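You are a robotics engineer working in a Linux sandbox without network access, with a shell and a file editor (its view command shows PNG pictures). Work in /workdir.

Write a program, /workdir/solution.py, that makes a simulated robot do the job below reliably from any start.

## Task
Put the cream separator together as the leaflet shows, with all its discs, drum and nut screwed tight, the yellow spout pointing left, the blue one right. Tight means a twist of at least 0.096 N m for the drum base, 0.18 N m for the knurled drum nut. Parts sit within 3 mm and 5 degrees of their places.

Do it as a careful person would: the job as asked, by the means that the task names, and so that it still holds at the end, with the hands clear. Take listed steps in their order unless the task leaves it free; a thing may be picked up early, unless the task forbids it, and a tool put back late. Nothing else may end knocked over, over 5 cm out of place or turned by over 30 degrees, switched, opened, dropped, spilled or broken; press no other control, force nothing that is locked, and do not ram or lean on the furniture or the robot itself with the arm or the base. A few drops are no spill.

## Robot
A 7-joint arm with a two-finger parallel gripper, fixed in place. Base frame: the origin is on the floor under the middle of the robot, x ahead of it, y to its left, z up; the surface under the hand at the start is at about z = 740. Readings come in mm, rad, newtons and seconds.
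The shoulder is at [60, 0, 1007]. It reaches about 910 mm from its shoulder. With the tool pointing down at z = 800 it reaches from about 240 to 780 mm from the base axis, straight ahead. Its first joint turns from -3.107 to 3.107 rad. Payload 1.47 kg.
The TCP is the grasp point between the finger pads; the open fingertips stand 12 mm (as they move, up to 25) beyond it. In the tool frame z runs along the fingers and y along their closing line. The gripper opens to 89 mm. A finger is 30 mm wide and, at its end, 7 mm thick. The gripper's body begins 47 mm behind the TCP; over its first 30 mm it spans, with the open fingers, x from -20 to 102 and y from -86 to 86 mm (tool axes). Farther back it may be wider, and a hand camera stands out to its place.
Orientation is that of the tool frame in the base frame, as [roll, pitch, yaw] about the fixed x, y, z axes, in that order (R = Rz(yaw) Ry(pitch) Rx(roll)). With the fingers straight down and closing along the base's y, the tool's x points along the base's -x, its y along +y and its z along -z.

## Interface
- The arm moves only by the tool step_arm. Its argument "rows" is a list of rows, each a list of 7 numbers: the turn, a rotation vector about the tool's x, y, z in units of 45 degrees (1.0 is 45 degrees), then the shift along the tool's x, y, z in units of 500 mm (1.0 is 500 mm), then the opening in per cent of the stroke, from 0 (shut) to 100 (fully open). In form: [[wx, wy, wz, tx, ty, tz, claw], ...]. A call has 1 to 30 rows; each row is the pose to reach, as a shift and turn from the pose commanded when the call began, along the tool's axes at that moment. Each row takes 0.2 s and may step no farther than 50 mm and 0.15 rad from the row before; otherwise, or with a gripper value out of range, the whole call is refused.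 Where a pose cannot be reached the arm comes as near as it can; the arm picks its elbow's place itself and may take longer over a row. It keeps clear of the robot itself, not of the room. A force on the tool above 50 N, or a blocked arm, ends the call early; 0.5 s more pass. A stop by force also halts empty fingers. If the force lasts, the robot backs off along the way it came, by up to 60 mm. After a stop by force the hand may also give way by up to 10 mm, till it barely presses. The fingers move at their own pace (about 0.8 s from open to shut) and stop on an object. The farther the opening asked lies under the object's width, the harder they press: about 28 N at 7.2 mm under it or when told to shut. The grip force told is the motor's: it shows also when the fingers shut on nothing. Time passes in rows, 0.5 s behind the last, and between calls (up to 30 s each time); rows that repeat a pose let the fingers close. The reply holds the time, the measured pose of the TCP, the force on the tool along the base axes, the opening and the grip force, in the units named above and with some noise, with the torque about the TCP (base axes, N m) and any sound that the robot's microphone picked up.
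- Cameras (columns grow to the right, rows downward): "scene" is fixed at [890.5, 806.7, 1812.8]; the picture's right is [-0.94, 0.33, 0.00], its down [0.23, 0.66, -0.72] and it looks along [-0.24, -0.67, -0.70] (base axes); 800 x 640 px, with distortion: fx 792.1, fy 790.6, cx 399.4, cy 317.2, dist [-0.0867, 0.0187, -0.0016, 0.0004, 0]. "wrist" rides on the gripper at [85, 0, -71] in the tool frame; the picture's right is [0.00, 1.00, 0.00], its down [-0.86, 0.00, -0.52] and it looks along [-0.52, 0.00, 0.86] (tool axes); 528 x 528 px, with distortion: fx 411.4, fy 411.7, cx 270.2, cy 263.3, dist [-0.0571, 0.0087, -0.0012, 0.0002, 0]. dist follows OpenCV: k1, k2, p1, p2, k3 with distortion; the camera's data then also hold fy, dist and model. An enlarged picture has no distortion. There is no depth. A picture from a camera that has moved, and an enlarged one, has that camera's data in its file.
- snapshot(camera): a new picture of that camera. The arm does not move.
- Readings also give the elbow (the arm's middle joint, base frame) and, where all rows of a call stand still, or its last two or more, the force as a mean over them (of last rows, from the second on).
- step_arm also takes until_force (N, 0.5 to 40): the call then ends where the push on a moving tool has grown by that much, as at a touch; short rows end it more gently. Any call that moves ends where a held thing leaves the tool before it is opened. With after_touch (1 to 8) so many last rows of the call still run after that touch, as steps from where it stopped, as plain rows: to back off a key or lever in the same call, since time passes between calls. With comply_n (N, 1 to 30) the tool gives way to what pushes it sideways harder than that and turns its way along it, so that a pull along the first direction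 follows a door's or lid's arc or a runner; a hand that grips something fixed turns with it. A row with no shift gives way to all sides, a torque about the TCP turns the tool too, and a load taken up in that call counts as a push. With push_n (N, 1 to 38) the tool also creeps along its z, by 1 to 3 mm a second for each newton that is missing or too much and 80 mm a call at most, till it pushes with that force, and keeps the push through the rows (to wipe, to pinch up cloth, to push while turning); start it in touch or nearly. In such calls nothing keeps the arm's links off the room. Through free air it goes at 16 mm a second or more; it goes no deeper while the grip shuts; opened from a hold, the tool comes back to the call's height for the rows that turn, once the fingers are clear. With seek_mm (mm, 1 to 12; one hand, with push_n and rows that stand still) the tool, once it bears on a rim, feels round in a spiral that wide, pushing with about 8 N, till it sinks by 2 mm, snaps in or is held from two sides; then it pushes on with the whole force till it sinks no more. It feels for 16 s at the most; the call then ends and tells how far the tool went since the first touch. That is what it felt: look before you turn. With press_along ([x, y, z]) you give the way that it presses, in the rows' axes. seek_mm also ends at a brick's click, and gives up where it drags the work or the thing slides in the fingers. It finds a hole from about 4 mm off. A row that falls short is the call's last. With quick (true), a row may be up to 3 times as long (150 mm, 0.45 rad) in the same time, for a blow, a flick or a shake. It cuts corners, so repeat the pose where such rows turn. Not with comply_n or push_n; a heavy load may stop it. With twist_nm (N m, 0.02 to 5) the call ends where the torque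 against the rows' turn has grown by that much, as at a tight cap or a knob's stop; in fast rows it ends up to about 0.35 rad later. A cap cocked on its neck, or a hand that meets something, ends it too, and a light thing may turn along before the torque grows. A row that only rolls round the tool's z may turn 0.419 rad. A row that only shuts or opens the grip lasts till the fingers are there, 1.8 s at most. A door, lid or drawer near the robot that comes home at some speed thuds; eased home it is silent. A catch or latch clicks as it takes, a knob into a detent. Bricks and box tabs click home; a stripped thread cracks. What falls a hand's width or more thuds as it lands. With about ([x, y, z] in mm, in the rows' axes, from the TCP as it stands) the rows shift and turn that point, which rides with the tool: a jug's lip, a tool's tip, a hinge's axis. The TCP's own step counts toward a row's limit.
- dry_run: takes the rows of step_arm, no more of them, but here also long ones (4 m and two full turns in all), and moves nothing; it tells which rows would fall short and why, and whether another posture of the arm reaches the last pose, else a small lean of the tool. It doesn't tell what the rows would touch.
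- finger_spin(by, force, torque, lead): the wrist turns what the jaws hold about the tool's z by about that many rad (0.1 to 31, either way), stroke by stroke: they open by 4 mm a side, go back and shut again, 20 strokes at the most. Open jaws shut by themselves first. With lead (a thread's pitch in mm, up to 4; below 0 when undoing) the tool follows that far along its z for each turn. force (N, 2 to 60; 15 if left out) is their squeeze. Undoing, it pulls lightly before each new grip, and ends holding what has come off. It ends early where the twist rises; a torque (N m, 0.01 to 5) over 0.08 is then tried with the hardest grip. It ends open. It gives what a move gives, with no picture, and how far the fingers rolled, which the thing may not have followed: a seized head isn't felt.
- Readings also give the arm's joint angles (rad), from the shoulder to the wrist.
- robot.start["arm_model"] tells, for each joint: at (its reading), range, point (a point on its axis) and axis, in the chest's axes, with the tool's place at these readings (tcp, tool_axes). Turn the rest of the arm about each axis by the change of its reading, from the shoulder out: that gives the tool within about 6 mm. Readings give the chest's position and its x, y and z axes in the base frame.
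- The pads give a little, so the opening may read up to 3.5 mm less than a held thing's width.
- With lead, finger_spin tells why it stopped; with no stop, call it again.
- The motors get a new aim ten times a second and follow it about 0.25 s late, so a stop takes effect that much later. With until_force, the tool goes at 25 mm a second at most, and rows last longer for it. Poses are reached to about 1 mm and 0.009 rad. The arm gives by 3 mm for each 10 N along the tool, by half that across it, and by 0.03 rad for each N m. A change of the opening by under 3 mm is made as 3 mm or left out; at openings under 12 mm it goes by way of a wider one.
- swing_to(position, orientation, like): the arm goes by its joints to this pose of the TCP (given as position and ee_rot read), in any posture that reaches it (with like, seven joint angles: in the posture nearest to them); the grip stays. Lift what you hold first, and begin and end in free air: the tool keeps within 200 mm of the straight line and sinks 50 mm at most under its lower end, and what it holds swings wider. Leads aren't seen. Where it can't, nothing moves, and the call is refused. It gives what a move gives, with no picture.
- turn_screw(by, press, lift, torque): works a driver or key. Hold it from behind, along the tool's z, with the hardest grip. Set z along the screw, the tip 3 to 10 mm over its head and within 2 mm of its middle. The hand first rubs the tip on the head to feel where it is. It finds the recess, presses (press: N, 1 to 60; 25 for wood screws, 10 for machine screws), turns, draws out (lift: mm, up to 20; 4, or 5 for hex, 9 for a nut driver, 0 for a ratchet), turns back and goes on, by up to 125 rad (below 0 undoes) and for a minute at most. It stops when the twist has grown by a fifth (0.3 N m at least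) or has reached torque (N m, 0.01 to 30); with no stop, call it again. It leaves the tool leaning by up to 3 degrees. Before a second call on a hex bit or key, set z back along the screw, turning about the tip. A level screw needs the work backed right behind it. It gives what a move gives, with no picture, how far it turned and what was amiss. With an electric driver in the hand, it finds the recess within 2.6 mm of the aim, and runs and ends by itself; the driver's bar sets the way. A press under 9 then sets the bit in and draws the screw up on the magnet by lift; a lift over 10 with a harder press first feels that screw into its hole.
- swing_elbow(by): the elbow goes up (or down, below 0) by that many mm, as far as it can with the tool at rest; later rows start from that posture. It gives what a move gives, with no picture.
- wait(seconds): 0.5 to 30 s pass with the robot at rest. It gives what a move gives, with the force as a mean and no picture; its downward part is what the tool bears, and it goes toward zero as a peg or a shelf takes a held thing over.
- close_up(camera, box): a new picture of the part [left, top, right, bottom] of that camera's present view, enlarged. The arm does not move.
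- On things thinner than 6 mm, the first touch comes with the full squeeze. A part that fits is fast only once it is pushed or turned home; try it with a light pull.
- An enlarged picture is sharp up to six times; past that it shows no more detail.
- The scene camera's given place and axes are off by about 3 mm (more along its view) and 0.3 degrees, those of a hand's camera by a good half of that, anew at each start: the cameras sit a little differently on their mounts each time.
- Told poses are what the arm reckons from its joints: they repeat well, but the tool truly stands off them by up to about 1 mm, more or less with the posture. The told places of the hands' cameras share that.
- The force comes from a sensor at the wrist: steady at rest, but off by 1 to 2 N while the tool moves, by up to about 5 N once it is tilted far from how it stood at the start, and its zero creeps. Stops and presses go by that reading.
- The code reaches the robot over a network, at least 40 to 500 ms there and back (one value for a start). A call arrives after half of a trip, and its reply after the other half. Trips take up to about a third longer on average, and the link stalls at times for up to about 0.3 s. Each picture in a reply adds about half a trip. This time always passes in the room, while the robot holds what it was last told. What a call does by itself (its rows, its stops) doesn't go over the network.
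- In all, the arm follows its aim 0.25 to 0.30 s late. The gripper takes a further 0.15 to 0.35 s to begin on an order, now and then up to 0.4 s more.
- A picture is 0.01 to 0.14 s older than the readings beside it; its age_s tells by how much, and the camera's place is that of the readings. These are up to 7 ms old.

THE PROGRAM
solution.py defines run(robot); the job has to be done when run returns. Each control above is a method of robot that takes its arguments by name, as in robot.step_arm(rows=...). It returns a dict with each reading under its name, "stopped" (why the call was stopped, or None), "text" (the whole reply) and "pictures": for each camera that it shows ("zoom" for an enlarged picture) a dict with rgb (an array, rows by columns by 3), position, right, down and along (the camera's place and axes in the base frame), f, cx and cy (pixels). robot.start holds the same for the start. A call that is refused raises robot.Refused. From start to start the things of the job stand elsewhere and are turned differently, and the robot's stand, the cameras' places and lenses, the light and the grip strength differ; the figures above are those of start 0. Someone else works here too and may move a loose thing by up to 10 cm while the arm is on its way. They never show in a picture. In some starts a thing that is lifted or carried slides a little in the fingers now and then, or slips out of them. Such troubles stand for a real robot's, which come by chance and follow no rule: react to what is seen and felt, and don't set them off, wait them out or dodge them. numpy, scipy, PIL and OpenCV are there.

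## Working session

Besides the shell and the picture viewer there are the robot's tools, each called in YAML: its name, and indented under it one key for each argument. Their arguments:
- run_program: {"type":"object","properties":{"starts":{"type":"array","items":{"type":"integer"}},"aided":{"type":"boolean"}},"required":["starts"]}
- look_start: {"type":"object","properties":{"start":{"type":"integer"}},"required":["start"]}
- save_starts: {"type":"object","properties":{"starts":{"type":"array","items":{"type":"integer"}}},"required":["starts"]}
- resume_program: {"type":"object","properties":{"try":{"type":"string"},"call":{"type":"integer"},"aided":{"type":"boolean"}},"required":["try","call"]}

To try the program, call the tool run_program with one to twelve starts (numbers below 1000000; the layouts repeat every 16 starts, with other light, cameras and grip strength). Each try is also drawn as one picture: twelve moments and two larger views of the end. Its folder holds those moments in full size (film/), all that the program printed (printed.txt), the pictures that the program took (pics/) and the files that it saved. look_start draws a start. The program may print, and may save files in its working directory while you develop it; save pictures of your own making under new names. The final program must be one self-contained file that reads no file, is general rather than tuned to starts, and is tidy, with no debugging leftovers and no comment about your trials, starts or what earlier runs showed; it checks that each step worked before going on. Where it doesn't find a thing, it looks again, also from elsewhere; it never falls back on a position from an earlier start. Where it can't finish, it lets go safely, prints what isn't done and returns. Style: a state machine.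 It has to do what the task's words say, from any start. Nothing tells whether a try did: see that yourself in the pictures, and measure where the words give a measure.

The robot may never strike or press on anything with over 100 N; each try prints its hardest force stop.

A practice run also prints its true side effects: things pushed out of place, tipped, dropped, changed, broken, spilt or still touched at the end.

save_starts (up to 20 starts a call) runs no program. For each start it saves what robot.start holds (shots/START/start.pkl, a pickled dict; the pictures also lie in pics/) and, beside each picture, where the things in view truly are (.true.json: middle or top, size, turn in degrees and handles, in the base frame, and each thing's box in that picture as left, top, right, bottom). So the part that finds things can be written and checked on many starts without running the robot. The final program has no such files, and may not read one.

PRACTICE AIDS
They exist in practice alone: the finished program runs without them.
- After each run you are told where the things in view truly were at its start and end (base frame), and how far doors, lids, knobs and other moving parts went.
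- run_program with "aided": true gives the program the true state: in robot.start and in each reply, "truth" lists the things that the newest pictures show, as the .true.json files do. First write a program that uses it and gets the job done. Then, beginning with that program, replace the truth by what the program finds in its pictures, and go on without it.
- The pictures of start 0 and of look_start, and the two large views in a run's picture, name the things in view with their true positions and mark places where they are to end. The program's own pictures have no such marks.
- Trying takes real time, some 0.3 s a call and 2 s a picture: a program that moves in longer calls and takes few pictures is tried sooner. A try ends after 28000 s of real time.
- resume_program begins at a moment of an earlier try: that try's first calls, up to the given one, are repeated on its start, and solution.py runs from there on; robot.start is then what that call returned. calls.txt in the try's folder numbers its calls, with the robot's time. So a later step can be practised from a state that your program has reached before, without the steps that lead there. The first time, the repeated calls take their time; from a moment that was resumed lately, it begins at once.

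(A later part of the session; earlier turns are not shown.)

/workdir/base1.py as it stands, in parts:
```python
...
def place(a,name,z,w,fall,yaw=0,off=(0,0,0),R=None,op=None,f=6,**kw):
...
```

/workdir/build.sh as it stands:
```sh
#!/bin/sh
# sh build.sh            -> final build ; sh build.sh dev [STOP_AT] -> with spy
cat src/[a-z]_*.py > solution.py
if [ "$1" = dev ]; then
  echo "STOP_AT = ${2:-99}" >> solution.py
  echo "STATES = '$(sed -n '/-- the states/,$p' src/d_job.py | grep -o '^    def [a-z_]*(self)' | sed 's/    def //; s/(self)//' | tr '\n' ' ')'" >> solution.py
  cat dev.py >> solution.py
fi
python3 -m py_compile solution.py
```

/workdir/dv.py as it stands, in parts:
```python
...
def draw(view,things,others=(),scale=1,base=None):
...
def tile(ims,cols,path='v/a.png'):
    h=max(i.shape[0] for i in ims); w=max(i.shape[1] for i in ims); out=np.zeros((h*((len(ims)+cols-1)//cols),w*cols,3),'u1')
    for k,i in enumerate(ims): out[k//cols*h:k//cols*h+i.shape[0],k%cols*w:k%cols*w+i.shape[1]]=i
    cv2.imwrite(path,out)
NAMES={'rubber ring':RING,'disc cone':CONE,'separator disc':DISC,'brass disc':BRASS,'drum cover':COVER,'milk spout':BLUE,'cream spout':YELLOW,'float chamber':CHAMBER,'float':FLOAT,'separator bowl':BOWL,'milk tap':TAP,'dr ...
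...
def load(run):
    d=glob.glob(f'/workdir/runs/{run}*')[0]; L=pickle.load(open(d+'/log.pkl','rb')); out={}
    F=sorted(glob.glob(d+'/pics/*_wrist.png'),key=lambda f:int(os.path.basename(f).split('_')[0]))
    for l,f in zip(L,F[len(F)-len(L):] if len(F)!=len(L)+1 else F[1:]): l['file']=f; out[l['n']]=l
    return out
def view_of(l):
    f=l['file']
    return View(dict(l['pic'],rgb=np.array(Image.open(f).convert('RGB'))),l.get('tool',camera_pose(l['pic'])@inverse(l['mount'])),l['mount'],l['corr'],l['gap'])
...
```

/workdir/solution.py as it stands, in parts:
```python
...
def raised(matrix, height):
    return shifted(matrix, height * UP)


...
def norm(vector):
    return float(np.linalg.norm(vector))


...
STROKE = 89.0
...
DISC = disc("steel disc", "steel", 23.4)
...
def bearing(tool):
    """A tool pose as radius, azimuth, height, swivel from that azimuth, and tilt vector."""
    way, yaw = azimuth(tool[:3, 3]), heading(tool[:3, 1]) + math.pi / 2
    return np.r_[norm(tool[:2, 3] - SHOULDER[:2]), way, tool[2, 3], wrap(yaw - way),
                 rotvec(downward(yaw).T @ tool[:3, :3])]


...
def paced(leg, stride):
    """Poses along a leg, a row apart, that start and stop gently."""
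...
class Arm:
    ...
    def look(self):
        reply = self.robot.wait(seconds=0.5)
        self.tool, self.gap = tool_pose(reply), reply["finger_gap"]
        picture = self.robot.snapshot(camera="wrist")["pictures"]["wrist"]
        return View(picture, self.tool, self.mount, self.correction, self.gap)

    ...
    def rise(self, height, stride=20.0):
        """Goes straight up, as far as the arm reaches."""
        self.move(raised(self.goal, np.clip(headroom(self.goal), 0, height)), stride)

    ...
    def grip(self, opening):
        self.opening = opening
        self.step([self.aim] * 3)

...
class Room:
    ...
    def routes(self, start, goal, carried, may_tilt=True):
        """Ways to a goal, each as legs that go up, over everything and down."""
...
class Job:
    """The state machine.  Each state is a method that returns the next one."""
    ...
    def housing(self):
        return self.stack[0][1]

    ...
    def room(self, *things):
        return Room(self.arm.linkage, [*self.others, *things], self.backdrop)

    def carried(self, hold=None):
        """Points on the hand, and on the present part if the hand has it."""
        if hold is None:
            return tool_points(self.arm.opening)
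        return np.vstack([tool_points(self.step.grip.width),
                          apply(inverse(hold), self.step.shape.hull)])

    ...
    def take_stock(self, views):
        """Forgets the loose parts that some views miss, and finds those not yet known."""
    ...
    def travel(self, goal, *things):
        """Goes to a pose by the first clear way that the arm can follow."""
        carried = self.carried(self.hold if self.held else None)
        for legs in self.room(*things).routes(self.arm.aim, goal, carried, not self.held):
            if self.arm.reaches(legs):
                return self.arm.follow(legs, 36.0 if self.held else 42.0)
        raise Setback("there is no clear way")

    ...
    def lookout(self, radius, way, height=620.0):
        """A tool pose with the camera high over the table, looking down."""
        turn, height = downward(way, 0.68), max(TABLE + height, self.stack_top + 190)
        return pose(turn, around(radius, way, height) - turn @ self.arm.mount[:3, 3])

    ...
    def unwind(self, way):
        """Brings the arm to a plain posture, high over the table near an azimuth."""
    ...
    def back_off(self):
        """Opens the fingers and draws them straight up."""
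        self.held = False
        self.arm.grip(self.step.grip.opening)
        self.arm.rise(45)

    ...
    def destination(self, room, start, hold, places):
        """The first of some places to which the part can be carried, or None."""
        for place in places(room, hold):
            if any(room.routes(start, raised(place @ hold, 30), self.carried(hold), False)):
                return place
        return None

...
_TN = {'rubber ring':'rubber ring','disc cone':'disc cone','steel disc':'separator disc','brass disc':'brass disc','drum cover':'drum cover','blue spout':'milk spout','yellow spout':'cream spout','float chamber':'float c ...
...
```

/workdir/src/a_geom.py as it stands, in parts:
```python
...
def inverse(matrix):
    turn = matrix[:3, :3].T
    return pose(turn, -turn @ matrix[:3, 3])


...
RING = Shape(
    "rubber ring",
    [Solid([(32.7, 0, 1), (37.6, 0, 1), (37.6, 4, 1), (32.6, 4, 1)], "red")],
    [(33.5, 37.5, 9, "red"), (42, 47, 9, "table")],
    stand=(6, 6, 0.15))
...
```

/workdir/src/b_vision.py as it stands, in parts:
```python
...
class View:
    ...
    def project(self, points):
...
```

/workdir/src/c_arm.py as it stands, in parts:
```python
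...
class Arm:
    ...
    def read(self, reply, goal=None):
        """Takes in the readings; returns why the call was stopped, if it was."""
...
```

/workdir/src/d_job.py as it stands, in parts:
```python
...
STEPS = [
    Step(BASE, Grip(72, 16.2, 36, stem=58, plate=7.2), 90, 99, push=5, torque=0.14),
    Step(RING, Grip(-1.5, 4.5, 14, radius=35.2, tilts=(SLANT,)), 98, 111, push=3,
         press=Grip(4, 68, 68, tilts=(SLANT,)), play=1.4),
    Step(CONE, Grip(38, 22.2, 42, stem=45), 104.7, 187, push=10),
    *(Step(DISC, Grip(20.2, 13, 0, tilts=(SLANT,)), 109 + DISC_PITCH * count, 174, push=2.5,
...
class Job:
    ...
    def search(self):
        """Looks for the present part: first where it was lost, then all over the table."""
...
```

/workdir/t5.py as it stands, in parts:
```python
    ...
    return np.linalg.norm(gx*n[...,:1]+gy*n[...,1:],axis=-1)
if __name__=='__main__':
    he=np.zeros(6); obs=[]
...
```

```bash
cd /workdir; cat dv.py; cat > t37.py <<'E'
exec(open('/workdir/dv.py').read())
TN = {'rubber ring':'rubber ring','disc cone':'disc cone','steel disc':'separator disc','brass disc':'brass disc','drum cover':'drum cover','blue spout':'milk spout','yellow spout':'cream spout','float chamber':'float chamber','float':'float','bowl':'separator bowl','milk tap':'milk tap','drum base':'drum base','drum nut':'knurled drum nut'}
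import re
for run in ['023_start0','023_start4','024_start2','025_start17','028_start34','028_start46']:
    L=load(run); T=open(f'runs/{run}/out.txt').read().split('\n')
    for i,t in enumerate(T):
        if 'left the tool' in t:
            n=int(re.search(r'#(\d+)',T[i+1]).group(1)); k=min(x for x in L if x>n); l=L[k]; b=L[max(x for x in L if x<n)]
            nm=TN[STEPS[l['step']].shape.name]
            p=(l['tool']@inverse(l['hold']))[:3,3]
            tr=[[x for x in (L[m]['truth'] or []) if x['name']==nm] for m in L if m>n][:4]
            print(run,nm,'from',b['place'][:3,3].round(),'lost at',p.round(),'housing',b['stack'][0][1][:2,3].round(),'->',[(x[0]['centre'],x[0]['tilt']) for x in tr if x][-1:])
print(l['truth'][0])
E
python3 t37.py
```

```text
import pickle,glob,os,sys,time
for f in sorted(glob.glob('/workdir/src/[a-z]_*.py')): exec(compile(open(f).read(),f,'exec'))
np.set_printoptions(precision=2,suppress=True,linewidth=170)
MOUNT=pose(np.c_[[0,1,0],[-0.856,0,-0.517],[-0.517,0,0.856]],[85,0,-70.5])
def mount_of(l): return inverse(pose(l['R'],l['p']))@camera_pose(l['pic'])
def draw(view,things,others=(),scale=1,base=None):
    im=view.image[:,:,::-1].astype('u1') if base is None else base
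    im=cv2.resize(im,None,fx=scale,fy=scale,interpolation=cv2.INTER_CUBIC)
    for sh,pl in things:
        _,px,n,_=view.outline(sh,pl,others)
        if len(px)==0: continue
        o,s=view.edge_offsets(px,n,2.0)
        for p,a,b in zip(px,o,s):
            cv2.circle(im,tuple((((p+.5)*scale-.5)*8).astype(int)),8,(0,255,0) if b*ramp(abs(a),1.8,.9)>.4 else (255,0,255),-1,cv2.LINE_AA,3)
    return im
def tile(ims,cols,path='v/a.png'):
    h=max(i.shape[0] for i in ims); w=max(i.shape[1] for i in ims); out=np.zeros((h*((len(ims)+cols-1)//cols),w*cols,3),'u1')
    for k,i in enumerate(ims): out[k//cols*h:k//cols*h+i.shape[0],k%cols*w:k%cols*w+i.shape[1]]=i
    cv2.imwrite(path,out)
NAMES={'rubber ring':RING,'disc cone':CONE,'separator disc':DISC,'brass disc':BRASS,'drum cover':COVER,'milk spout':BLUE,'cream spout':YELLOW,'float chamber':CHAMBER,'float':FLOAT,'separator bowl':BOWL,'milk tap':TAP,'drum base':BASE,'knurled drum nut':NUT}
def true_xy(t):
    c=np.array(t['centre'][:2],float)
    if 'spout' in t['name']: c-=40*level(np.radians(t['yaw']))[:2]
    return c
import json
from PIL import Image
SH={s.name:s for s in [HOUSING,*NAMES.values()]}
def load(run):
    d=glob.glob(f'/workdir/runs/{run}*')[0]; L=pickle.load(open(d+'/log.pkl','rb')); out={}
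    F=sorted(glob.glob(d+'/pics/*_wrist.png'),key=lambda f:int(os.path.basename(f).split('_')[0]))
    for l,f in zip(L,F[len(F)-len(L):] if len(F)!=len(L)+1 else F[1:]): l['file']=f; out[l['n']]=l
    return out
def view_of(l):
    f=l['file']
    return View(dict(l['pic'],rgb=np.array(Image.open(f).convert('RGB'))),l.get('tool',camera_pose(l['pic'])@inverse(l['mount'])),l['mount'],l['corr'],l['gap'])
def things_of(l,key): return [(SH[n],p) for n,p in l[key]]
def part_of(l,v):
    st=STEPS[min(l['step'],18)]
    if l['state']=='check': return st.shape,l['stack'][0][1]@pose(rot((st.yaw or 0)*UP),st.seat*UP)
    return st.shape,(v.tool@inverse(l['hold']) if l['held'] else l['place'])
023_start0 float chamber from [  -7. -541.  740.] lost at [  -7. -541.  785.] housing [ 417. -288.] -> [([-3.0, -541.0, 767.0], 0)]
023_start4 milk spout from [ 547. -119.  739.] lost at [558. -44. 901.] housing [548.  90.] -> [([528.0, -93.0, 768.0], 4)]
023_start4 float chamber from [ 422. -388.  738.] lost at [ 525. -226.  921.] housing [548.  90.] -> [([507.0, -322.0, 767.0], 0)]
024_start2 cream spout from [ 772. -166.  740.] lost at [ 772. -166.  786.] housing [598.  39.] -> [([769.0, -204.0, 760.0], 0)]
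025_start17 drum base from [409.  50. 740.] lost at [478.  12. 893.] housing [ 598. -109.] -> []
028_start34 rubber ring from [ 427. -114.  750.] lost at [565.  -7. 962.] housing [598.  40.] -> [([545.0, -128.0, 788.0], 25)]
028_start46 rubber ring from [ 358. -212.  749.] lost at [ 298. -213. 1054.] housing [548. -60.] -> [([353.0, -215.0, 748.0], 9)]
{'name': 'rubber ring', 'centre': [353.0, -215.0, 748.0], 'size': [76.0, 76.0, 4.0], 'yaw': -82.0, 'tilt': 9, 'foot_top_z': [739.0, 756.0]}
```

```bash
cd /workdir; cat > dropper.py <<'E'

# ---- DEV: deliberate drops, to learn how parts land
_rng = None
def _put_on(self):
    global _rng
    if _rng is None: _rng = np.random.default_rng(int(abs(self.housing[:2, 3]).sum() * 100))
    arm, step = self.arm, self.step; _S['state'] = 'drop'
    seat = self.destination(self.room(), arm.aim, self.hold, self.seats)
    if seat is None: return self.set_down
    legs = next(self.room().routes(arm.aim, raised(seat @ self.hold, self.stack_top + 12 - seat[2, 3]), self.carried(self.hold), False))
    poses = [t for leg in legs for t in paced(leg, 36.0)]
    k = int(min(_rng.integers(3, 12), len(poses) - 7))
    rows = arm.rows(poses[:k]); arm.opening = step.grip.opening; rows += arm.rows(poses[k:k + 4])
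    arm.read(arm.robot.step_arm(rows=rows)); self.held = False
    self.place = arm.tool @ inverse(self.hold); lost = self.place[:3, 3]
    arm.rise(30); arm.opening = STROKE
    r, way = bearing(self.place)[:2]; views = []
    for dr, dw in ((-30, 0), (-90, 0.25)):
        try: self.travel(self.lookout(np.clip(r + dr, 330, 600), way + dw, 450))
        except Setback: self.unwind(way)
        views.append(arm.look())
    T = [x for x in _S['truth'] or [] if x['name'] == _TN[step.shape.name]]
    known = [p for s, p in self.loose if s is step.shape]
    T = [x for x in T if all(norm(np.array(x['centre'][:2]) - p[:2, 3]) > 10 for p in known)]
    _S['state'] = 'search'; n = len(known); self.take_stock(views[:1])
    print('DROP', step.shape.name, 'row', k, 'lost at', lost.round(), [(x['centre'], x['tilt']) for x in T], 'found' if sum(s is step.shape for s, _ in self.loose) > n else 'MISSED', '#%d' % _S['n'])
    for _ in range(3 if step.shape is DISC and self.steps[2].shape is DISC else 1):
        self.stack.append((step.shape, self.seat())); self.steps.pop(0)
    self.setbacks = 0
    return self.choose
Job.put_on = _put_on
def _skip(self):
    print('SKIP', self.step.shape.name); self.back_off(); self.stack.append((self.step.shape, self.seat())); self.steps.pop(0); self.setbacks = 0
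    return self.choose
_recover = Job.recover
Job.recover = lambda self: _skip(self) if self.setbacks > 2 and self.steps else _recover(self)
E
sh build.sh dev; cat dropper.py >> solution.py; python3 -m py_compile solution.py
```

```text
(no output)
```

run_program:
  starts: [1,2,3,5,6,9]
  aided: true

```text
start 1: the program ran to its end; ended at 639 s after 471 calls; force stops 0; side effects: cs disc on the floor; cs drum was dropped, not set down; cs bowl was dropped, not set down; cs chamber was dropped, not set down; cs nut was dropped, not set down; picture: runs/029_start1/film.png
truly, at the start (base frame, mm): rubber ring middle [434.0, -336.0, 742.0], turned -125.0 degrees; disc cone middle [411.0, -51.0, 773.0], turned -145.0 degrees; separator disc middle [404.0, 158.0, 752.0], turned 126.0 degrees; separator disc middle [394.0, 264.0, 752.0], turned 68.0 degrees; separator disc middle [425.0, 409.0, 752.0], turned -179.0 degrees; separator disc middle [537.0, 161.0, 752.0], turned -92.0 degrees; separator disc middle [533.0, 268.0, 752.0], turned -76.0 degrees; separator disc middle [553.0, 412.0, 752.0], turned 146.0 degrees; separator disc middle [521.0, 33.0, 752.0], turned -114.0 degrees; brass disc middle [632.0, 221.0, 758.0], turned -173.0 degrees; drum cover middle [453.0, -154.0, 778.0], turned -92.0 degrees; milk spout middle [596.0, -335.0, 764.0], turned -100.0 degrees; cream spout middle [775.0, -336.0, 760.0], turned -96.0 degrees; float chamber middle [393.0, -581.0, 767.0], turned 108.0 degrees; float middle [540.0, -625.0, 754.0], turned 88.0 degrees; separator bowl middle [728.0, 60.0, 791.0], turned 1.0 degrees
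truly, at the end (base frame, mm): rubber ring middle [463.0, -298.0, 747.0], turned -156.0 degrees; disc cone middle [571.0, -105.0, 872.0], turned -167.0 degrees; separator disc middle [-100.0, 335.0, 12.0], turned -128.0 degrees; separator disc middle [394.0, 264.0, 752.0], turned 68.0 degrees; separator disc middle [425.0, 409.0, 752.0], turned -179.0 degrees; separator disc middle [526.0, 21.0, 752.0], turned -90.0 degrees; separator disc middle [533.0, 268.0, 752.0], turned -76.0 degrees; separator disc middle [553.0, 412.0, 752.0], turned 146.0 degrees; separator disc middle [575.0, 153.0, 752.0], turned 148.0 degrees; brass disc middle [562.0, -7.0, 758.0], turned -115.0 degrees; drum cover middle [487.0, -212.0, 783.0], turned 177.0 degrees; milk spout middle [530.0, -349.0, 766.0], turned -120.0 degrees; cream spout middle [743.0, -297.0, 760.0], turned -82.0 degrees; float chamber middle [566.0, -415.0, 793.0], turned 155.0 degrees; float middle [606.0, -501.0, 754.0], turned 54.0 degrees; separator bowl middle [672.0, 24.0, 799.0], turned 1.0 degrees
DROP drum base row 6 lost at [577. -84. 874.] [] found #88
DROP rubber ring row 3 lost at [ 517. -251.  898.] [([476.0, -309.0, 747.0], 8)] found #115
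DROP disc cone row 9 lost at [ 598. -112.  948.] [([582.0, -91.0, 871.0], 17)] MISSED #142
DROP steel disc row 9 lost at [ 597. -111.  948.] [([531.0, 182.0, 752.0], 0), ([569.0, 156.0, 752.0], 180)] MISSED #169
DROP steel disc row 8 lost at [599. -76. 949.] [([566.0, 10.0, 752.0], 0), ([575.0, 153.0, 752.0], 180)] MISSED #197
DROP steel disc row 10 lost at [ 594. -100.  948.] [([-100.0, 335.0, 12.0], 180), ([566.0, 10.0, 752.0], 0), ([575.0, 153.0, 752.0], 180)] MISSED #225
DROP brass disc row 8 lost at [629. -14. 929.] [([643.0, 16.0, 762.0], 129)] MISSED #252
DROP drum cover row 5 lost at [ 568. -124.  948.] [([488.0, -212.0, 783.0], 8)] found #279
DROP drum nut row 10 lost at [ 593. -145.  949.] [] found #306
DROP blue spout row 6 lost at [ 603. -145.  949.] [([531.0, -350.0, 767.0], 2)] MISSED #334
DROP yellow spout row 5 lost at [ 748. -217.  892.] [([743.0, -297.0, 760.0], 0)] found #361
DROP float chamber row 10 lost at [ 578. -282.  938.] [([566.0, -416.0, 793.0], 29)] MISSED #388
DROP float row 7 lost at [ 622. -383.  931.] [([606.0, -501.0, 754.0], 0)] found #415
DROP bowl row 9 lost at [ 597. -110.  992.] [([672.0, 24.0, 799.0], 20)] MISSED #442
DROP milk tap row 5 lost at [ 666. -390.  941.] [] MISSED #469
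The separator is put together.

start 2: the program ran to its end; ended at 732 s after 503 calls; force stops 0; side effects: cs bowl was dropped, not set down; cs drum was dropped, not set down; cs chamber was dropped, not set down; cs nut was dropped, not set down; picture: runs/029_start2/film.png
truly, at the start (base frame, mm): rubber ring middle [425.0, -114.0, 752.0], turned -95.0 degrees; disc cone middle [546.0, 159.0, 773.0], turned -58.0 degrees; separator disc middle [422.0, 308.0, 752.0], turned 21.0 degrees; separator disc middle [428.0, 417.0, 752.0], turned -15.0 degrees; separator disc middle [405.0, 533.0, 752.0], turned 69.0 degrees; separator disc middle [516.0, 319.0, 752.0], turned -82.0 degrees; separator disc middle [556.0, 439.0, 752.0], turned -112.0 degrees; separator disc middle [594.0, 590.0, 752.0], turned 59.0 degrees; separator disc middle [640.0, 193.0, 752.0], turned 1.0 degrees; brass disc middle [656.0, 379.0, 758.0], turned -161.0 degrees; drum cover middle [426.0, -13.0, 778.0], turned 13.0 degrees; milk spout middle [588.0, -162.0, 764.0], turned -95.0 degrees; cream spout middle [769.0, -204.0, 760.0], turned -95.0 degrees; float chamber middle [460.0, -462.0, 767.0], turned -170.0 degrees; float middle [432.0, -321.0, 754.0], turned -108.0 degrees; separator bowl middle [844.0, 309.0, 791.0], turned -171.0 degrees
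truly, at the end (base frame, mm): rubber ring middle [472.0, -55.0, 742.0], turned -81.0 degrees; disc cone middle [628.0, 9.0, 860.0], turned -124.0 degrees; separator disc middle [499.0, 241.0, 752.0], turned 3.0 degrees; separator disc middle [428.0, 417.0, 752.0], turned -15.0 degrees; separator disc middle [405.0, 533.0, 752.0], turned 69.0 degrees; separator disc middle [564.0, 184.0, 752.0], turned 122.0 degrees; separator disc middle [556.0, 439.0, 752.0], turned -112.0 degrees; separator disc middle [594.0, 590.0, 752.0], turned 59.0 degrees; separator disc middle [569.0, 27.0, 833.0], turned -129.0 degrees; brass disc middle [609.0, 73.0, 838.0], turned 100.0 degrees; drum cover middle [425.0, -30.0, 780.0], turned -3.0 degrees; milk spout middle [486.0, -157.0, 770.0], turned -107.0 degrees; cream spout middle [738.0, -164.0, 760.0], turned -54.0 degrees; float chamber middle [556.0, -325.0, 767.0], turned -158.0 degrees; float middle [651.0, -234.0, 754.0], turned 2.0 degrees; separator bowl middle [767.0, 135.0, 791.0], turned -32.0 degrees
DROP drum base row 8 lost at [581.  67. 875.] [] MISSED #116
DROP rubber ring row 8 lost at [580.  17. 948.] [([500.0, -28.0, 748.0], 9)] found #143
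DROP disc cone row 9 lost at [594.  52. 949.] [([628.0, 10.0, 862.0], 23)] MISSED #170
DROP steel disc row 7 lost at [599.  39. 949.] [([575.0, 26.0, 838.0], 143)] MISSED #197
DROP steel disc row 9 lost at [598.  51. 949.] [([564.0, 184.0, 752.0], 180), ([575.0, 26.0, 838.0], 143)] MISSED #228
DROP steel disc row 5 lost at [545. 168. 919.] [([499.0, 241.0, 752.0], 0), ([564.0, 184.0, 752.0], 180), ([575.0, 26.0, 838.0], 143)] MISSED #255
DROP brass disc row 11 lost at [598.  39. 948.] [([609.0, 73.0, 838.0], 180)] MISSED #282
DROP drum cover row 5 lost at [568.  26. 949.] [([426.0, -30.0, 780.0], 3)] found #310
DROP drum nut row 5 lost at [551. -82. 918.] [] found #338
DROP blue spout row 5 lost at [601.   4. 949.] [([487.0, -157.0, 770.0], 175)] MISSED #365
DROP yellow spout row 4 lost at [723. -67. 901.] [([738.0, -165.0, 760.0], 0)] found #393
DROP float chamber row 6 lost at [ 576. -270.  910.] [([556.0, -325.0, 767.0], 0)] found #420
DROP float row 8 lost at [576. -93. 967.] [([678.0, -240.0, 754.0], 180)] MISSED #447
DROP bowl row 9 lost at [649.  67. 992.] [([767.0, 135.0, 791.0], 0)] found #474
DROP milk tap row 8 lost at [ 665. -160. 1010.] [] MISSED #501
The separator is put together.

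start 3: the program ran to its end; ended at 757 s after 537 calls; force stops 0; side effects: cs nut was dropped, not set down; cs milk was dropped, not set down; cs cream was dropped, not set down; cs chamber was dropped, not set down; cs drum was dropped, not set down; cs bowl was dropped, not set down; picture: runs/029_start3/film.png
truly, at the start (base frame, mm): rubber ring middle [390.0, -117.0, 752.0], turned -90.0 degrees; disc cone middle [380.0, 132.0, 773.0], turned 163.0 degrees; separator disc middle [333.0, 317.0, 752.0], turned 163.0 degrees; separator disc middle [332.0, 402.0, 752.0], turned 91.0 degrees; separator disc middle [376.0, 507.0, 752.0], turned 18.0 degrees; separator disc middle [499.0, 167.0, 752.0], turned -121.0 degrees; separator disc middle [435.0, 306.0, 752.0], turned 37.0 degrees; separator disc middle [500.0, 500.0, 752.0], turned 17.0 degrees; separator disc middle [553.0, 267.0, 752.0], turned -97.0 degrees; brass disc middle [540.0, 384.0, 758.0], turned -93.0 degrees; drum cover middle [688.0, 80.0, 778.0], turned 163.0 degrees; milk spout middle [536.0, -246.0, 764.0], turned -87.0 degrees; cream spout middle [707.0, -234.0, 760.0], turned -92.0 degrees; float chamber middle [440.0, -473.0, 767.0], turned -163.0 degrees; float middle [357.0, -299.0, 754.0], turned -100.0 degrees; separator bowl middle [753.0, 320.0, 791.0], turned 43.0 degrees
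truly, at the end (base frame, mm): rubber ring middle [493.0, -87.0, 742.0], turned -150.0 degrees; disc cone middle [375.0, 125.0, 773.0], turned 165.0 degrees; separator disc middle [333.0, 317.0, 752.0], turned 163.0 degrees; separator disc middle [332.0, 402.0, 752.0], turned 91.0 degrees; separator disc middle [376.0, 507.0, 752.0], turned 18.0 degrees; separator disc middle [413.0, 83.0, 758.0], turned -13.0 degrees; separator disc middle [435.0, 306.0, 752.0], turned 37.0 degrees; separator disc middle [500.0, 500.0, 752.0], turned 17.0 degrees; separator disc middle [674.0, 291.0, 752.0], turned -156.0 degrees; brass disc middle [606.0, 433.0, 760.0], turned -40.0 degrees; drum cover middle [806.0, 72.0, 778.0], turned 15.0 degrees; milk spout middle [510.0, -182.0, 765.0], turned -101.0 degrees; cream spout middle [696.0, -118.0, 761.0], turned -19.0 degrees; float chamber middle [507.0, -375.0, 767.0], turned -163.0 degrees; float middle [512.0, -132.0, 756.0], turned -104.0 degrees; separator bowl middle [590.0, 187.0, 799.0], turned 18.0 degrees
DROP drum base row 7 lost at [533.  69. 873.] [] MISSED #142
DROP rubber ring row 8 lost at [495. -28. 934.] [([467.0, -49.0, 748.0], 9)] found #169
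disc cone: it is no longer where it was seen
disc cone: it is no longer where it was seen
disc cone: it is no longer where it was seen
SKIP disc cone
DROP steel disc row 3 lost at [537. 104. 929.] [([521.0, 161.0, 752.0], 0)] found #233
DROP steel disc row 4 lost at [534. 120. 916.] [([413.0, 83.0, 758.0], 139)] MISSED #260
DROP steel disc row 7 lost at [550.  52. 949.] [([413.0, 83.0, 758.0], 139), ([658.0, 282.0, 752.0], 0)] MISSED #287
DROP brass disc row 11 lost at [547.  41. 949.] [([606.0, 433.0, 760.0], 115)] MISSED #314
DROP drum cover row 4 lost at [607.  57. 939.] [([806.0, 72.0, 778.0], 180)] MISSED #341
DROP drum nut row 10 lost at [548.  41. 949.] [] found #368
DROP blue spout row 5 lost at [558. -53. 942.] [([514.0, -180.0, 765.0], 2)] found #396
DROP yellow spout row 9 lost at [619. -31. 946.] [([696.0, -118.0, 761.0], 1)] found #424
DROP float chamber row 6 lost at [ 549. -273.  910.] [([507.0, -375.0, 767.0], 0)] found #452
DROP float row 9 lost at [530. -59. 980.] [([512.0, -132.0, 756.0], 6)] MISSED #480
DROP bowl row 10 lost at [548.  41. 993.] [([590.0, 187.0, 799.0], 21)] MISSED #507
DROP milk tap row 5 lost at [ 512. -285.  937.] [] found #535
The separator is put together.

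start 5: the program ran to its end; ended at 641 s after 494 calls; force stops 0; side effects: none; picture: runs/029_start5/film.png
truly, at the start (base frame, mm): rubber ring middle [298.0, -161.0, 748.0], turned -104.0 degrees; disc cone middle [339.0, -1.0, 773.0], turned 112.0 degrees; separator disc middle [286.0, 237.0, 752.0], turned -96.0 degrees; separator disc middle [286.0, 365.0, 752.0], turned 80.0 degrees; separator disc middle [353.0, 508.0, 752.0], turned 173.0 degrees; separator disc middle [429.0, 278.0, 752.0], turned -115.0 degrees; separator disc middle [386.0, 379.0, 752.0], turned -131.0 degrees; separator disc middle [520.0, 472.0, 752.0], turned -125.0 degrees; separator disc middle [542.0, 251.0, 752.0], turned 123.0 degrees; brass disc middle [533.0, 361.0, 758.0], turned -104.0 degrees; drum cover middle [501.0, 142.0, 778.0], turned -92.0 degrees; milk spout middle [483.0, -239.0, 764.0], turned -79.0 degrees; cream spout middle [650.0, -235.0, 760.0], turned -89.0 degrees; float chamber middle [419.0, -453.0, 767.0], turned -179.0 degrees; float middle [298.0, -374.0, 754.0], turned 174.0 degrees; separator bowl middle [746.0, 253.0, 791.0], turned 65.0 degrees
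truly, at the end (base frame, mm): rubber ring middle [340.0, -154.0, 752.0], turned 97.0 degrees; disc cone middle [722.0, -63.0, 773.0], turned 120.0 degrees; separator disc middle [476.0, 206.0, 752.0], turned 65.0 degrees; separator disc middle [286.0, 365.0, 752.0], turned 80.0 degrees; separator disc middle [353.0, 508.0, 752.0], turned 173.0 degrees; separator disc middle [455.0, 194.0, 768.0], turned -111.0 degrees; separator disc middle [386.0, 379.0, 752.0], turned -131.0 degrees; separator disc middle [520.0, 472.0, 752.0], turned -125.0 degrees; separator disc middle [688.0, -144.0, 752.0], turned 123.0 degrees; brass disc middle [633.0, 378.0, 760.0], turned 16.0 degrees; drum cover middle [540.0, 177.0, 778.0], turned -99.0 degrees; milk spout middle [458.0, -212.0, 764.0], turned -65.0 degrees; cream spout middle [587.0, -217.0, 760.0], turned -80.0 degrees; float chamber middle [478.0, -347.0, 779.0], turned -169.0 degrees; float middle [416.0, -276.0, 754.0], turned -161.0 degrees; separator bowl middle [661.0, 141.0, 791.0], turned 13.0 degrees
drum base: it is no longer where it was seen
drum base: stopped in row 7: the held thing left the tool; the commanded pose is now the measured one
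drum base: it is not in the fingers
SKIP drum base
DROP rubber ring row 11 lost at [454. -77. 938.] [([342.0, -155.0, 752.0], 180)] found #122
DROP disc cone row 7 lost at [498.  -9. 949.] [([703.0, -36.0, 773.0], 0)] found #149
DROP steel disc row 9 lost at [498. -10. 948.] [([672.0, -2.0, 752.0], 180)] found #176
steel disc: it is no longer where it was seen
DROP steel disc row 11 lost at [498. -10. 949.] [([476.0, 207.0, 752.0], 180), ([672.0, -2.0, 752.0], 180)] MISSED #220
DROP steel disc row 5 lost at [493. 117. 915.] [([476.0, 206.0, 752.0], 180), ([455.0, 194.0, 768.0], 39), ([672.0, -2.0, 752.0], 180)] MISSED #247
DROP brass disc row 7 lost at [544. 116. 926.] [([649.0, 169.0, 760.0], 116)] MISSED #275
DROP drum cover row 3 lost at [506.  78. 918.] [([541.0, 177.0, 778.0], 0)] found #302
DROP drum nut row 10 lost at [ 350. -233.  815.] [] found #329
DROP blue spout row 3 lost at [ 495. -127.  921.] [([462.0, -216.0, 764.0], 0)] found #356
DROP yellow spout row 5 lost at [595. -92. 926.] [([587.0, -217.0, 760.0], 0)] found #383
DROP float chamber row 6 lost at [ 511. -249.  917.] [([478.0, -347.0, 779.0], 11)] found #410
DROP float row 7 lost at [ 455. -196.  942.] [([416.0, -276.0, 754.0], 0)] found #437
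DROP bowl row 7 lost at [588.  58. 974.] [([661.0, 141.0, 791.0], 0)] found #465
DROP milk tap row 3 lost at [ 573. -342.  903.] [] found #492
The separator is put together.

start 6: the program ran to its end; ended at 689 s after 518 calls; force stops 0; side effects: cs cover is still touched; cs cream was dropped, not set down; cs nut was dropped, not set down; cs chamber was dropped, not set down; cs bowl was dropped, not set down; picture: runs/029_start6/film.png
truly, at the start (base frame, mm): rubber ring middle [341.0, -167.0, 752.0], turned -91.0 degrees; disc cone middle [283.0, 39.0, 773.0], turned -101.0 degrees; separator disc middle [314.0, 157.0, 752.0], turned -51.0 degrees; separator disc middle [303.0, 288.0, 752.0], turned -11.0 degrees; separator disc middle [305.0, 389.0, 752.0], turned -80.0 degrees; separator disc middle [418.0, 257.0, 752.0], turned -82.0 degrees; separator disc middle [417.0, 351.0, 752.0], turned 26.0 degrees; separator disc middle [467.0, 464.0, 752.0], turned -122.0 degrees; separator disc middle [596.0, 132.0, 752.0], turned -116.0 degrees; brass disc middle [553.0, 357.0, 758.0], turned 28.0 degrees; drum cover middle [326.0, -71.0, 778.0], turned -84.0 degrees; milk spout middle [473.0, -223.0, 764.0], turned -95.0 degrees; cream spout middle [653.0, -319.0, 760.0], turned -94.0 degrees; float chamber middle [425.0, -459.0, 767.0], turned -154.0 degrees; float middle [265.0, -427.0, 754.0], turned 150.0 degrees; separator bowl middle [794.0, 174.0, 791.0], turned -144.0 degrees
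truly, at the end (base frame, mm): rubber ring middle [514.0, -15.0, 822.0], turned -120.0 degrees; disc cone middle [313.0, 87.0, 773.0], turned -104.0 degrees; separator disc middle [419.0, 133.0, 752.0], turned 25.0 degrees; separator disc middle [303.0, 288.0, 752.0], turned -11.0 degrees; separator disc middle [305.0, 389.0, 752.0], turned -80.0 degrees; separator disc middle [418.0, 257.0, 752.0], turned -82.0 degrees; separator disc middle [417.0, 351.0, 752.0], turned 26.0 degrees; separator disc middle [467.0, 464.0, 752.0], turned -122.0 degrees; separator disc middle [559.0, 109.0, 752.0], turned -114.0 degrees; brass disc middle [563.0, 304.0, 758.0], turned 32.0 degrees; drum cover middle [199.0, 155.0, 750.0], turned -70.0 degrees; milk spout middle [424.0, -198.0, 764.0], turned -115.0 degrees; cream spout middle [581.0, -259.0, 760.0], turned -55.0 degrees; float chamber middle [533.0, -185.0, 812.0], turned -125.0 degrees; float middle [376.0, -339.0, 754.0], turned 173.0 degrees; separator bowl middle [651.0, 101.0, 791.0], turned -147.0 degrees
DROP drum base row 4 lost at [505.  24. 873.] [] found #116
DROP rubber ring row 10 lost at [499. -10. 950.] [([514.0, -15.0, 822.0], 0)] MISSED #145
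disc cone: it is no longer where it was seen
DROP disc cone row 3 lost at [362.  75. 856.] [([313.0, 87.0, 773.0], 0)] found #187
DROP steel disc row 3 lost at [550.  54. 914.] [([583.0, 105.0, 757.0], 10)] found #214
DROP steel disc row 3 lost at [562.  69. 890.] [([559.0, 109.0, 752.0], 0)] MISSED #242
DROP steel disc row 9 lost at [493.  -0. 948.] [([419.0, 133.0, 752.0], 0), ([559.0, 109.0, 752.0], 0)] MISSED #272
DROP brass disc row 3 lost at [566. 244. 889.] [([563.0, 304.0, 758.0], 0)] found #299
DROP drum cover row 5 lost at [468. -26. 948.] [([199.0, 156.0, 751.0], 56)] MISSED #326
DROP drum nut row 8 lost at [473. -72. 943.] [] found #354
DROP blue spout row 4 lost at [ 496. -106.  941.] [([425.0, -198.0, 764.0], 0)] found #381
DROP yellow spout row 6 lost at [ 602. -132.  914.] [([581.0, -260.0, 760.0], 0)] found #408
DROP float chamber row 11 lost at [516. -78. 949.] [([534.0, -185.0, 812.0], 5)] MISSED #435
DROP float row 6 lost at [ 429. -272.  925.] [([376.0, -339.0, 754.0], 0)] found #462
DROP bowl row 6 lost at [602.  41. 969.] [([651.0, 101.0, 791.0], 0)] found #489
DROP milk tap row 7 lost at [ 574. -235.  991.] [] MISSED #516
The separator is put together.

start 9: the program ran to its end; ended at 749 s after 520 calls; force stops 0; side effects: cs cover on the floor; picture: runs/029_start9/film.png
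truly, at the start (base frame, mm): rubber ring middle [349.0, -159.0, 748.0], turned -101.0 degrees; disc cone middle [624.0, 106.0, 773.0], turned -84.0 degrees; separator disc middle [411.0, 243.0, 752.0], turned -90.0 degrees; separator disc middle [347.0, 335.0, 752.0], turned -84.0 degrees; separator disc middle [348.0, 458.0, 752.0], turned 45.0 degrees; separator disc middle [530.0, 246.0, 752.0], turned -174.0 degrees; separator disc middle [460.0, 334.0, 752.0], turned -100.0 degrees; separator disc middle [516.0, 430.0, 752.0], turned -170.0 degrees; separator disc middle [622.0, 210.0, 752.0], turned -9.0 degrees; brass disc middle [637.0, 333.0, 758.0], turned 97.0 degrees; drum cover middle [387.0, -48.0, 778.0], turned 64.0 degrees; milk spout middle [537.0, -282.0, 764.0], turned -87.0 degrees; cream spout middle [709.0, -265.0, 760.0], turned -96.0 degrees; float chamber middle [444.0, -513.0, 767.0], turned 49.0 degrees; float middle [411.0, -364.0, 754.0], turned 66.0 degrees; separator bowl middle [845.0, 210.0, 791.0], turned 92.0 degrees
truly, at the end (base frame, mm): rubber ring middle [285.0, -240.0, 742.0], turned 0.0 degrees; disc cone middle [555.0, 9.0, 864.0], turned -73.0 degrees; separator disc middle [359.0, 80.0, 752.0], turned 156.0 degrees; separator disc middle [347.0, 335.0, 752.0], turned -84.0 degrees; separator disc middle [348.0, 458.0, 752.0], turned 45.0 degrees; separator disc middle [557.0, 190.0, 752.0], turned 169.0 degrees; separator disc middle [460.0, 334.0, 752.0], turned -100.0 degrees; separator disc middle [581.0, 357.0, 752.0], turned -144.0 degrees; separator disc middle [663.0, 232.0, 752.0], turned 165.0 degrees; brass disc middle [638.0, 270.0, 758.0], turned 87.0 degrees; milk spout middle [460.0, -244.0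, 766.0], turned -121.0 degrees; cream spout middle [680.0, -231.0, 760.0], turned -45.0 degrees; float chamber middle [490.0, -455.0, 767.0], turned 53.0 degrees; float middle [477.0, -219.0, 754.0], turned -64.0 degrees; separator bowl middle [700.0, 68.0, 791.0], turned 60.0 degrees; milk tap middle [558.0, -320.0, 750.0], turned -109.0 degrees
DROP drum base row 3 lost at [501. 416. 886.] [] found #116
DROP rubber ring row 6 lost at [506. -61. 946.] [([428.0, -110.0, 760.0], 154)] found #144
DROP disc cone row 7 lost at [548. -11. 949.] [([555.0, 9.0, 864.0], 31)] MISSED #172
DROP steel disc row 8 lost at [548. -11. 949.] [([651.0, 293.0, 752.0], 180)] MISSED #199
DROP steel disc row 8 lost at [550.  -0. 949.] [([555.0, 187.0, 752.0], 0), ([651.0, 293.0, 752.0], 180)] MISSED #226
DROP steel disc row 9 lost at [549. -12. 949.] [([359.0, 80.0, 752.0], 180), ([557.0, 190.0, 752.0], 0), ([651.0, 293.0, 752.0], 180)] MISSED #253
DROP brass disc row 4 lost at [637. 241. 885.] [([638.0, 269.0, 758.0], 0)] found #280
DROP drum cover row 5 lost at [487. -30. 936.] [([388.0, -1896.0, 38.0], 90)] MISSED #307
DROP drum nut row 4 lost at [ 471. -152.  906.] [] MISSED #334
DROP blue spout row 6 lost at [557. -75. 949.] [([463.0, -242.0, 766.0], 2)] MISSED #362
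DROP yellow spout row 6 lost at [648. -98. 921.] [([680.0, -231.0, 760.0], 0)] found #390
DROP float chamber row 3 lost at [ 507. -414.  890.] [([490.0, -455.0, 767.0], 0)] found #418
DROP float row 7 lost at [ 528. -174.  950.] [([477.0, -219.0, 754.0], 141)] MISSED #445
bowl: it is no longer where it was seen
DROP bowl row 8 lost at [588.   6. 992.] [([700.0, 68.0, 791.0], 0)] found #491
DROP milk tap row 5 lost at [ 623. -290.  946.] [] found #518
The separator is put together.
```

```bash
cd /workdir; cat > drops.py <<'E'
exec(open('/workdir/dv.py').read())
import re
TN={v.name:k for k,v in NAMES.items()}
def cases():
    out=[]
    for run in sorted(os.listdir('runs')):
        if not run.startswith('029'): continue
        L=load(run); ns=[n for n in L if L[n]['state']=='drop']
        lines=[l for l in open(f'runs/{run}/printed.txt') if l.startswith('DROP')]
        for line,a,b in zip(lines,ns[::2],ns[1::2]):
            l=L[b]; sh=STEPS[l['step']].shape
            prev=[x for m in L if m<a for x in (L[m]['truth'] or []) if x['name']==TN[sh.name]]
            T=[x for x in (l['truth'] or []) if x['name']==TN[sh.name] and all(norm(np.array(x['centre'])-p['centre'])>5 for p in prev)]
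            out.append(dict(run=run,a=L[a],b=l,na=a,nb=b,shape=sh,truth=T,found='found' in line))
    L=load('028_start34'); n=min(x for x in L if x>150); m=[x for x in L if x>n and any(t['name']=='rubber ring' for t in L[x]['truth'])]
    out.append(dict(run='028_start34',a=L[n],b=L[m[0]],na=n,nb=m[0],shape=RING,truth=[t for t in L[m[0]]['truth'] if t['name']=='rubber ring'],found=False))
    return out
if __name__=='__main__':
    C=[c for c in cases() if not c['found'] and (not c['truth'] or c['truth'][0]['tilt']<60)]
    ims=[]
    for c in C:
        v=view_of(c['a']); im=draw(v,[],scale=.6)
        if c['truth']: cv2.circle(im,tuple((v.project(np.array(c['truth'][0]['centre']))*.6).astype(int)),3,(255,0,255),-1)
        cv2.putText(im,'%s %d %s %s'%(c['run'][9:],c['na'],c['shape'].name,[t['tilt'] for t in c['truth']]),(4,14),0,.45,(0,255,255),1); ims.append(im)
    print(len(C)); tile(ims,6)
E
rm -f v/a.png; python3 drops.py
```

```text
27
```

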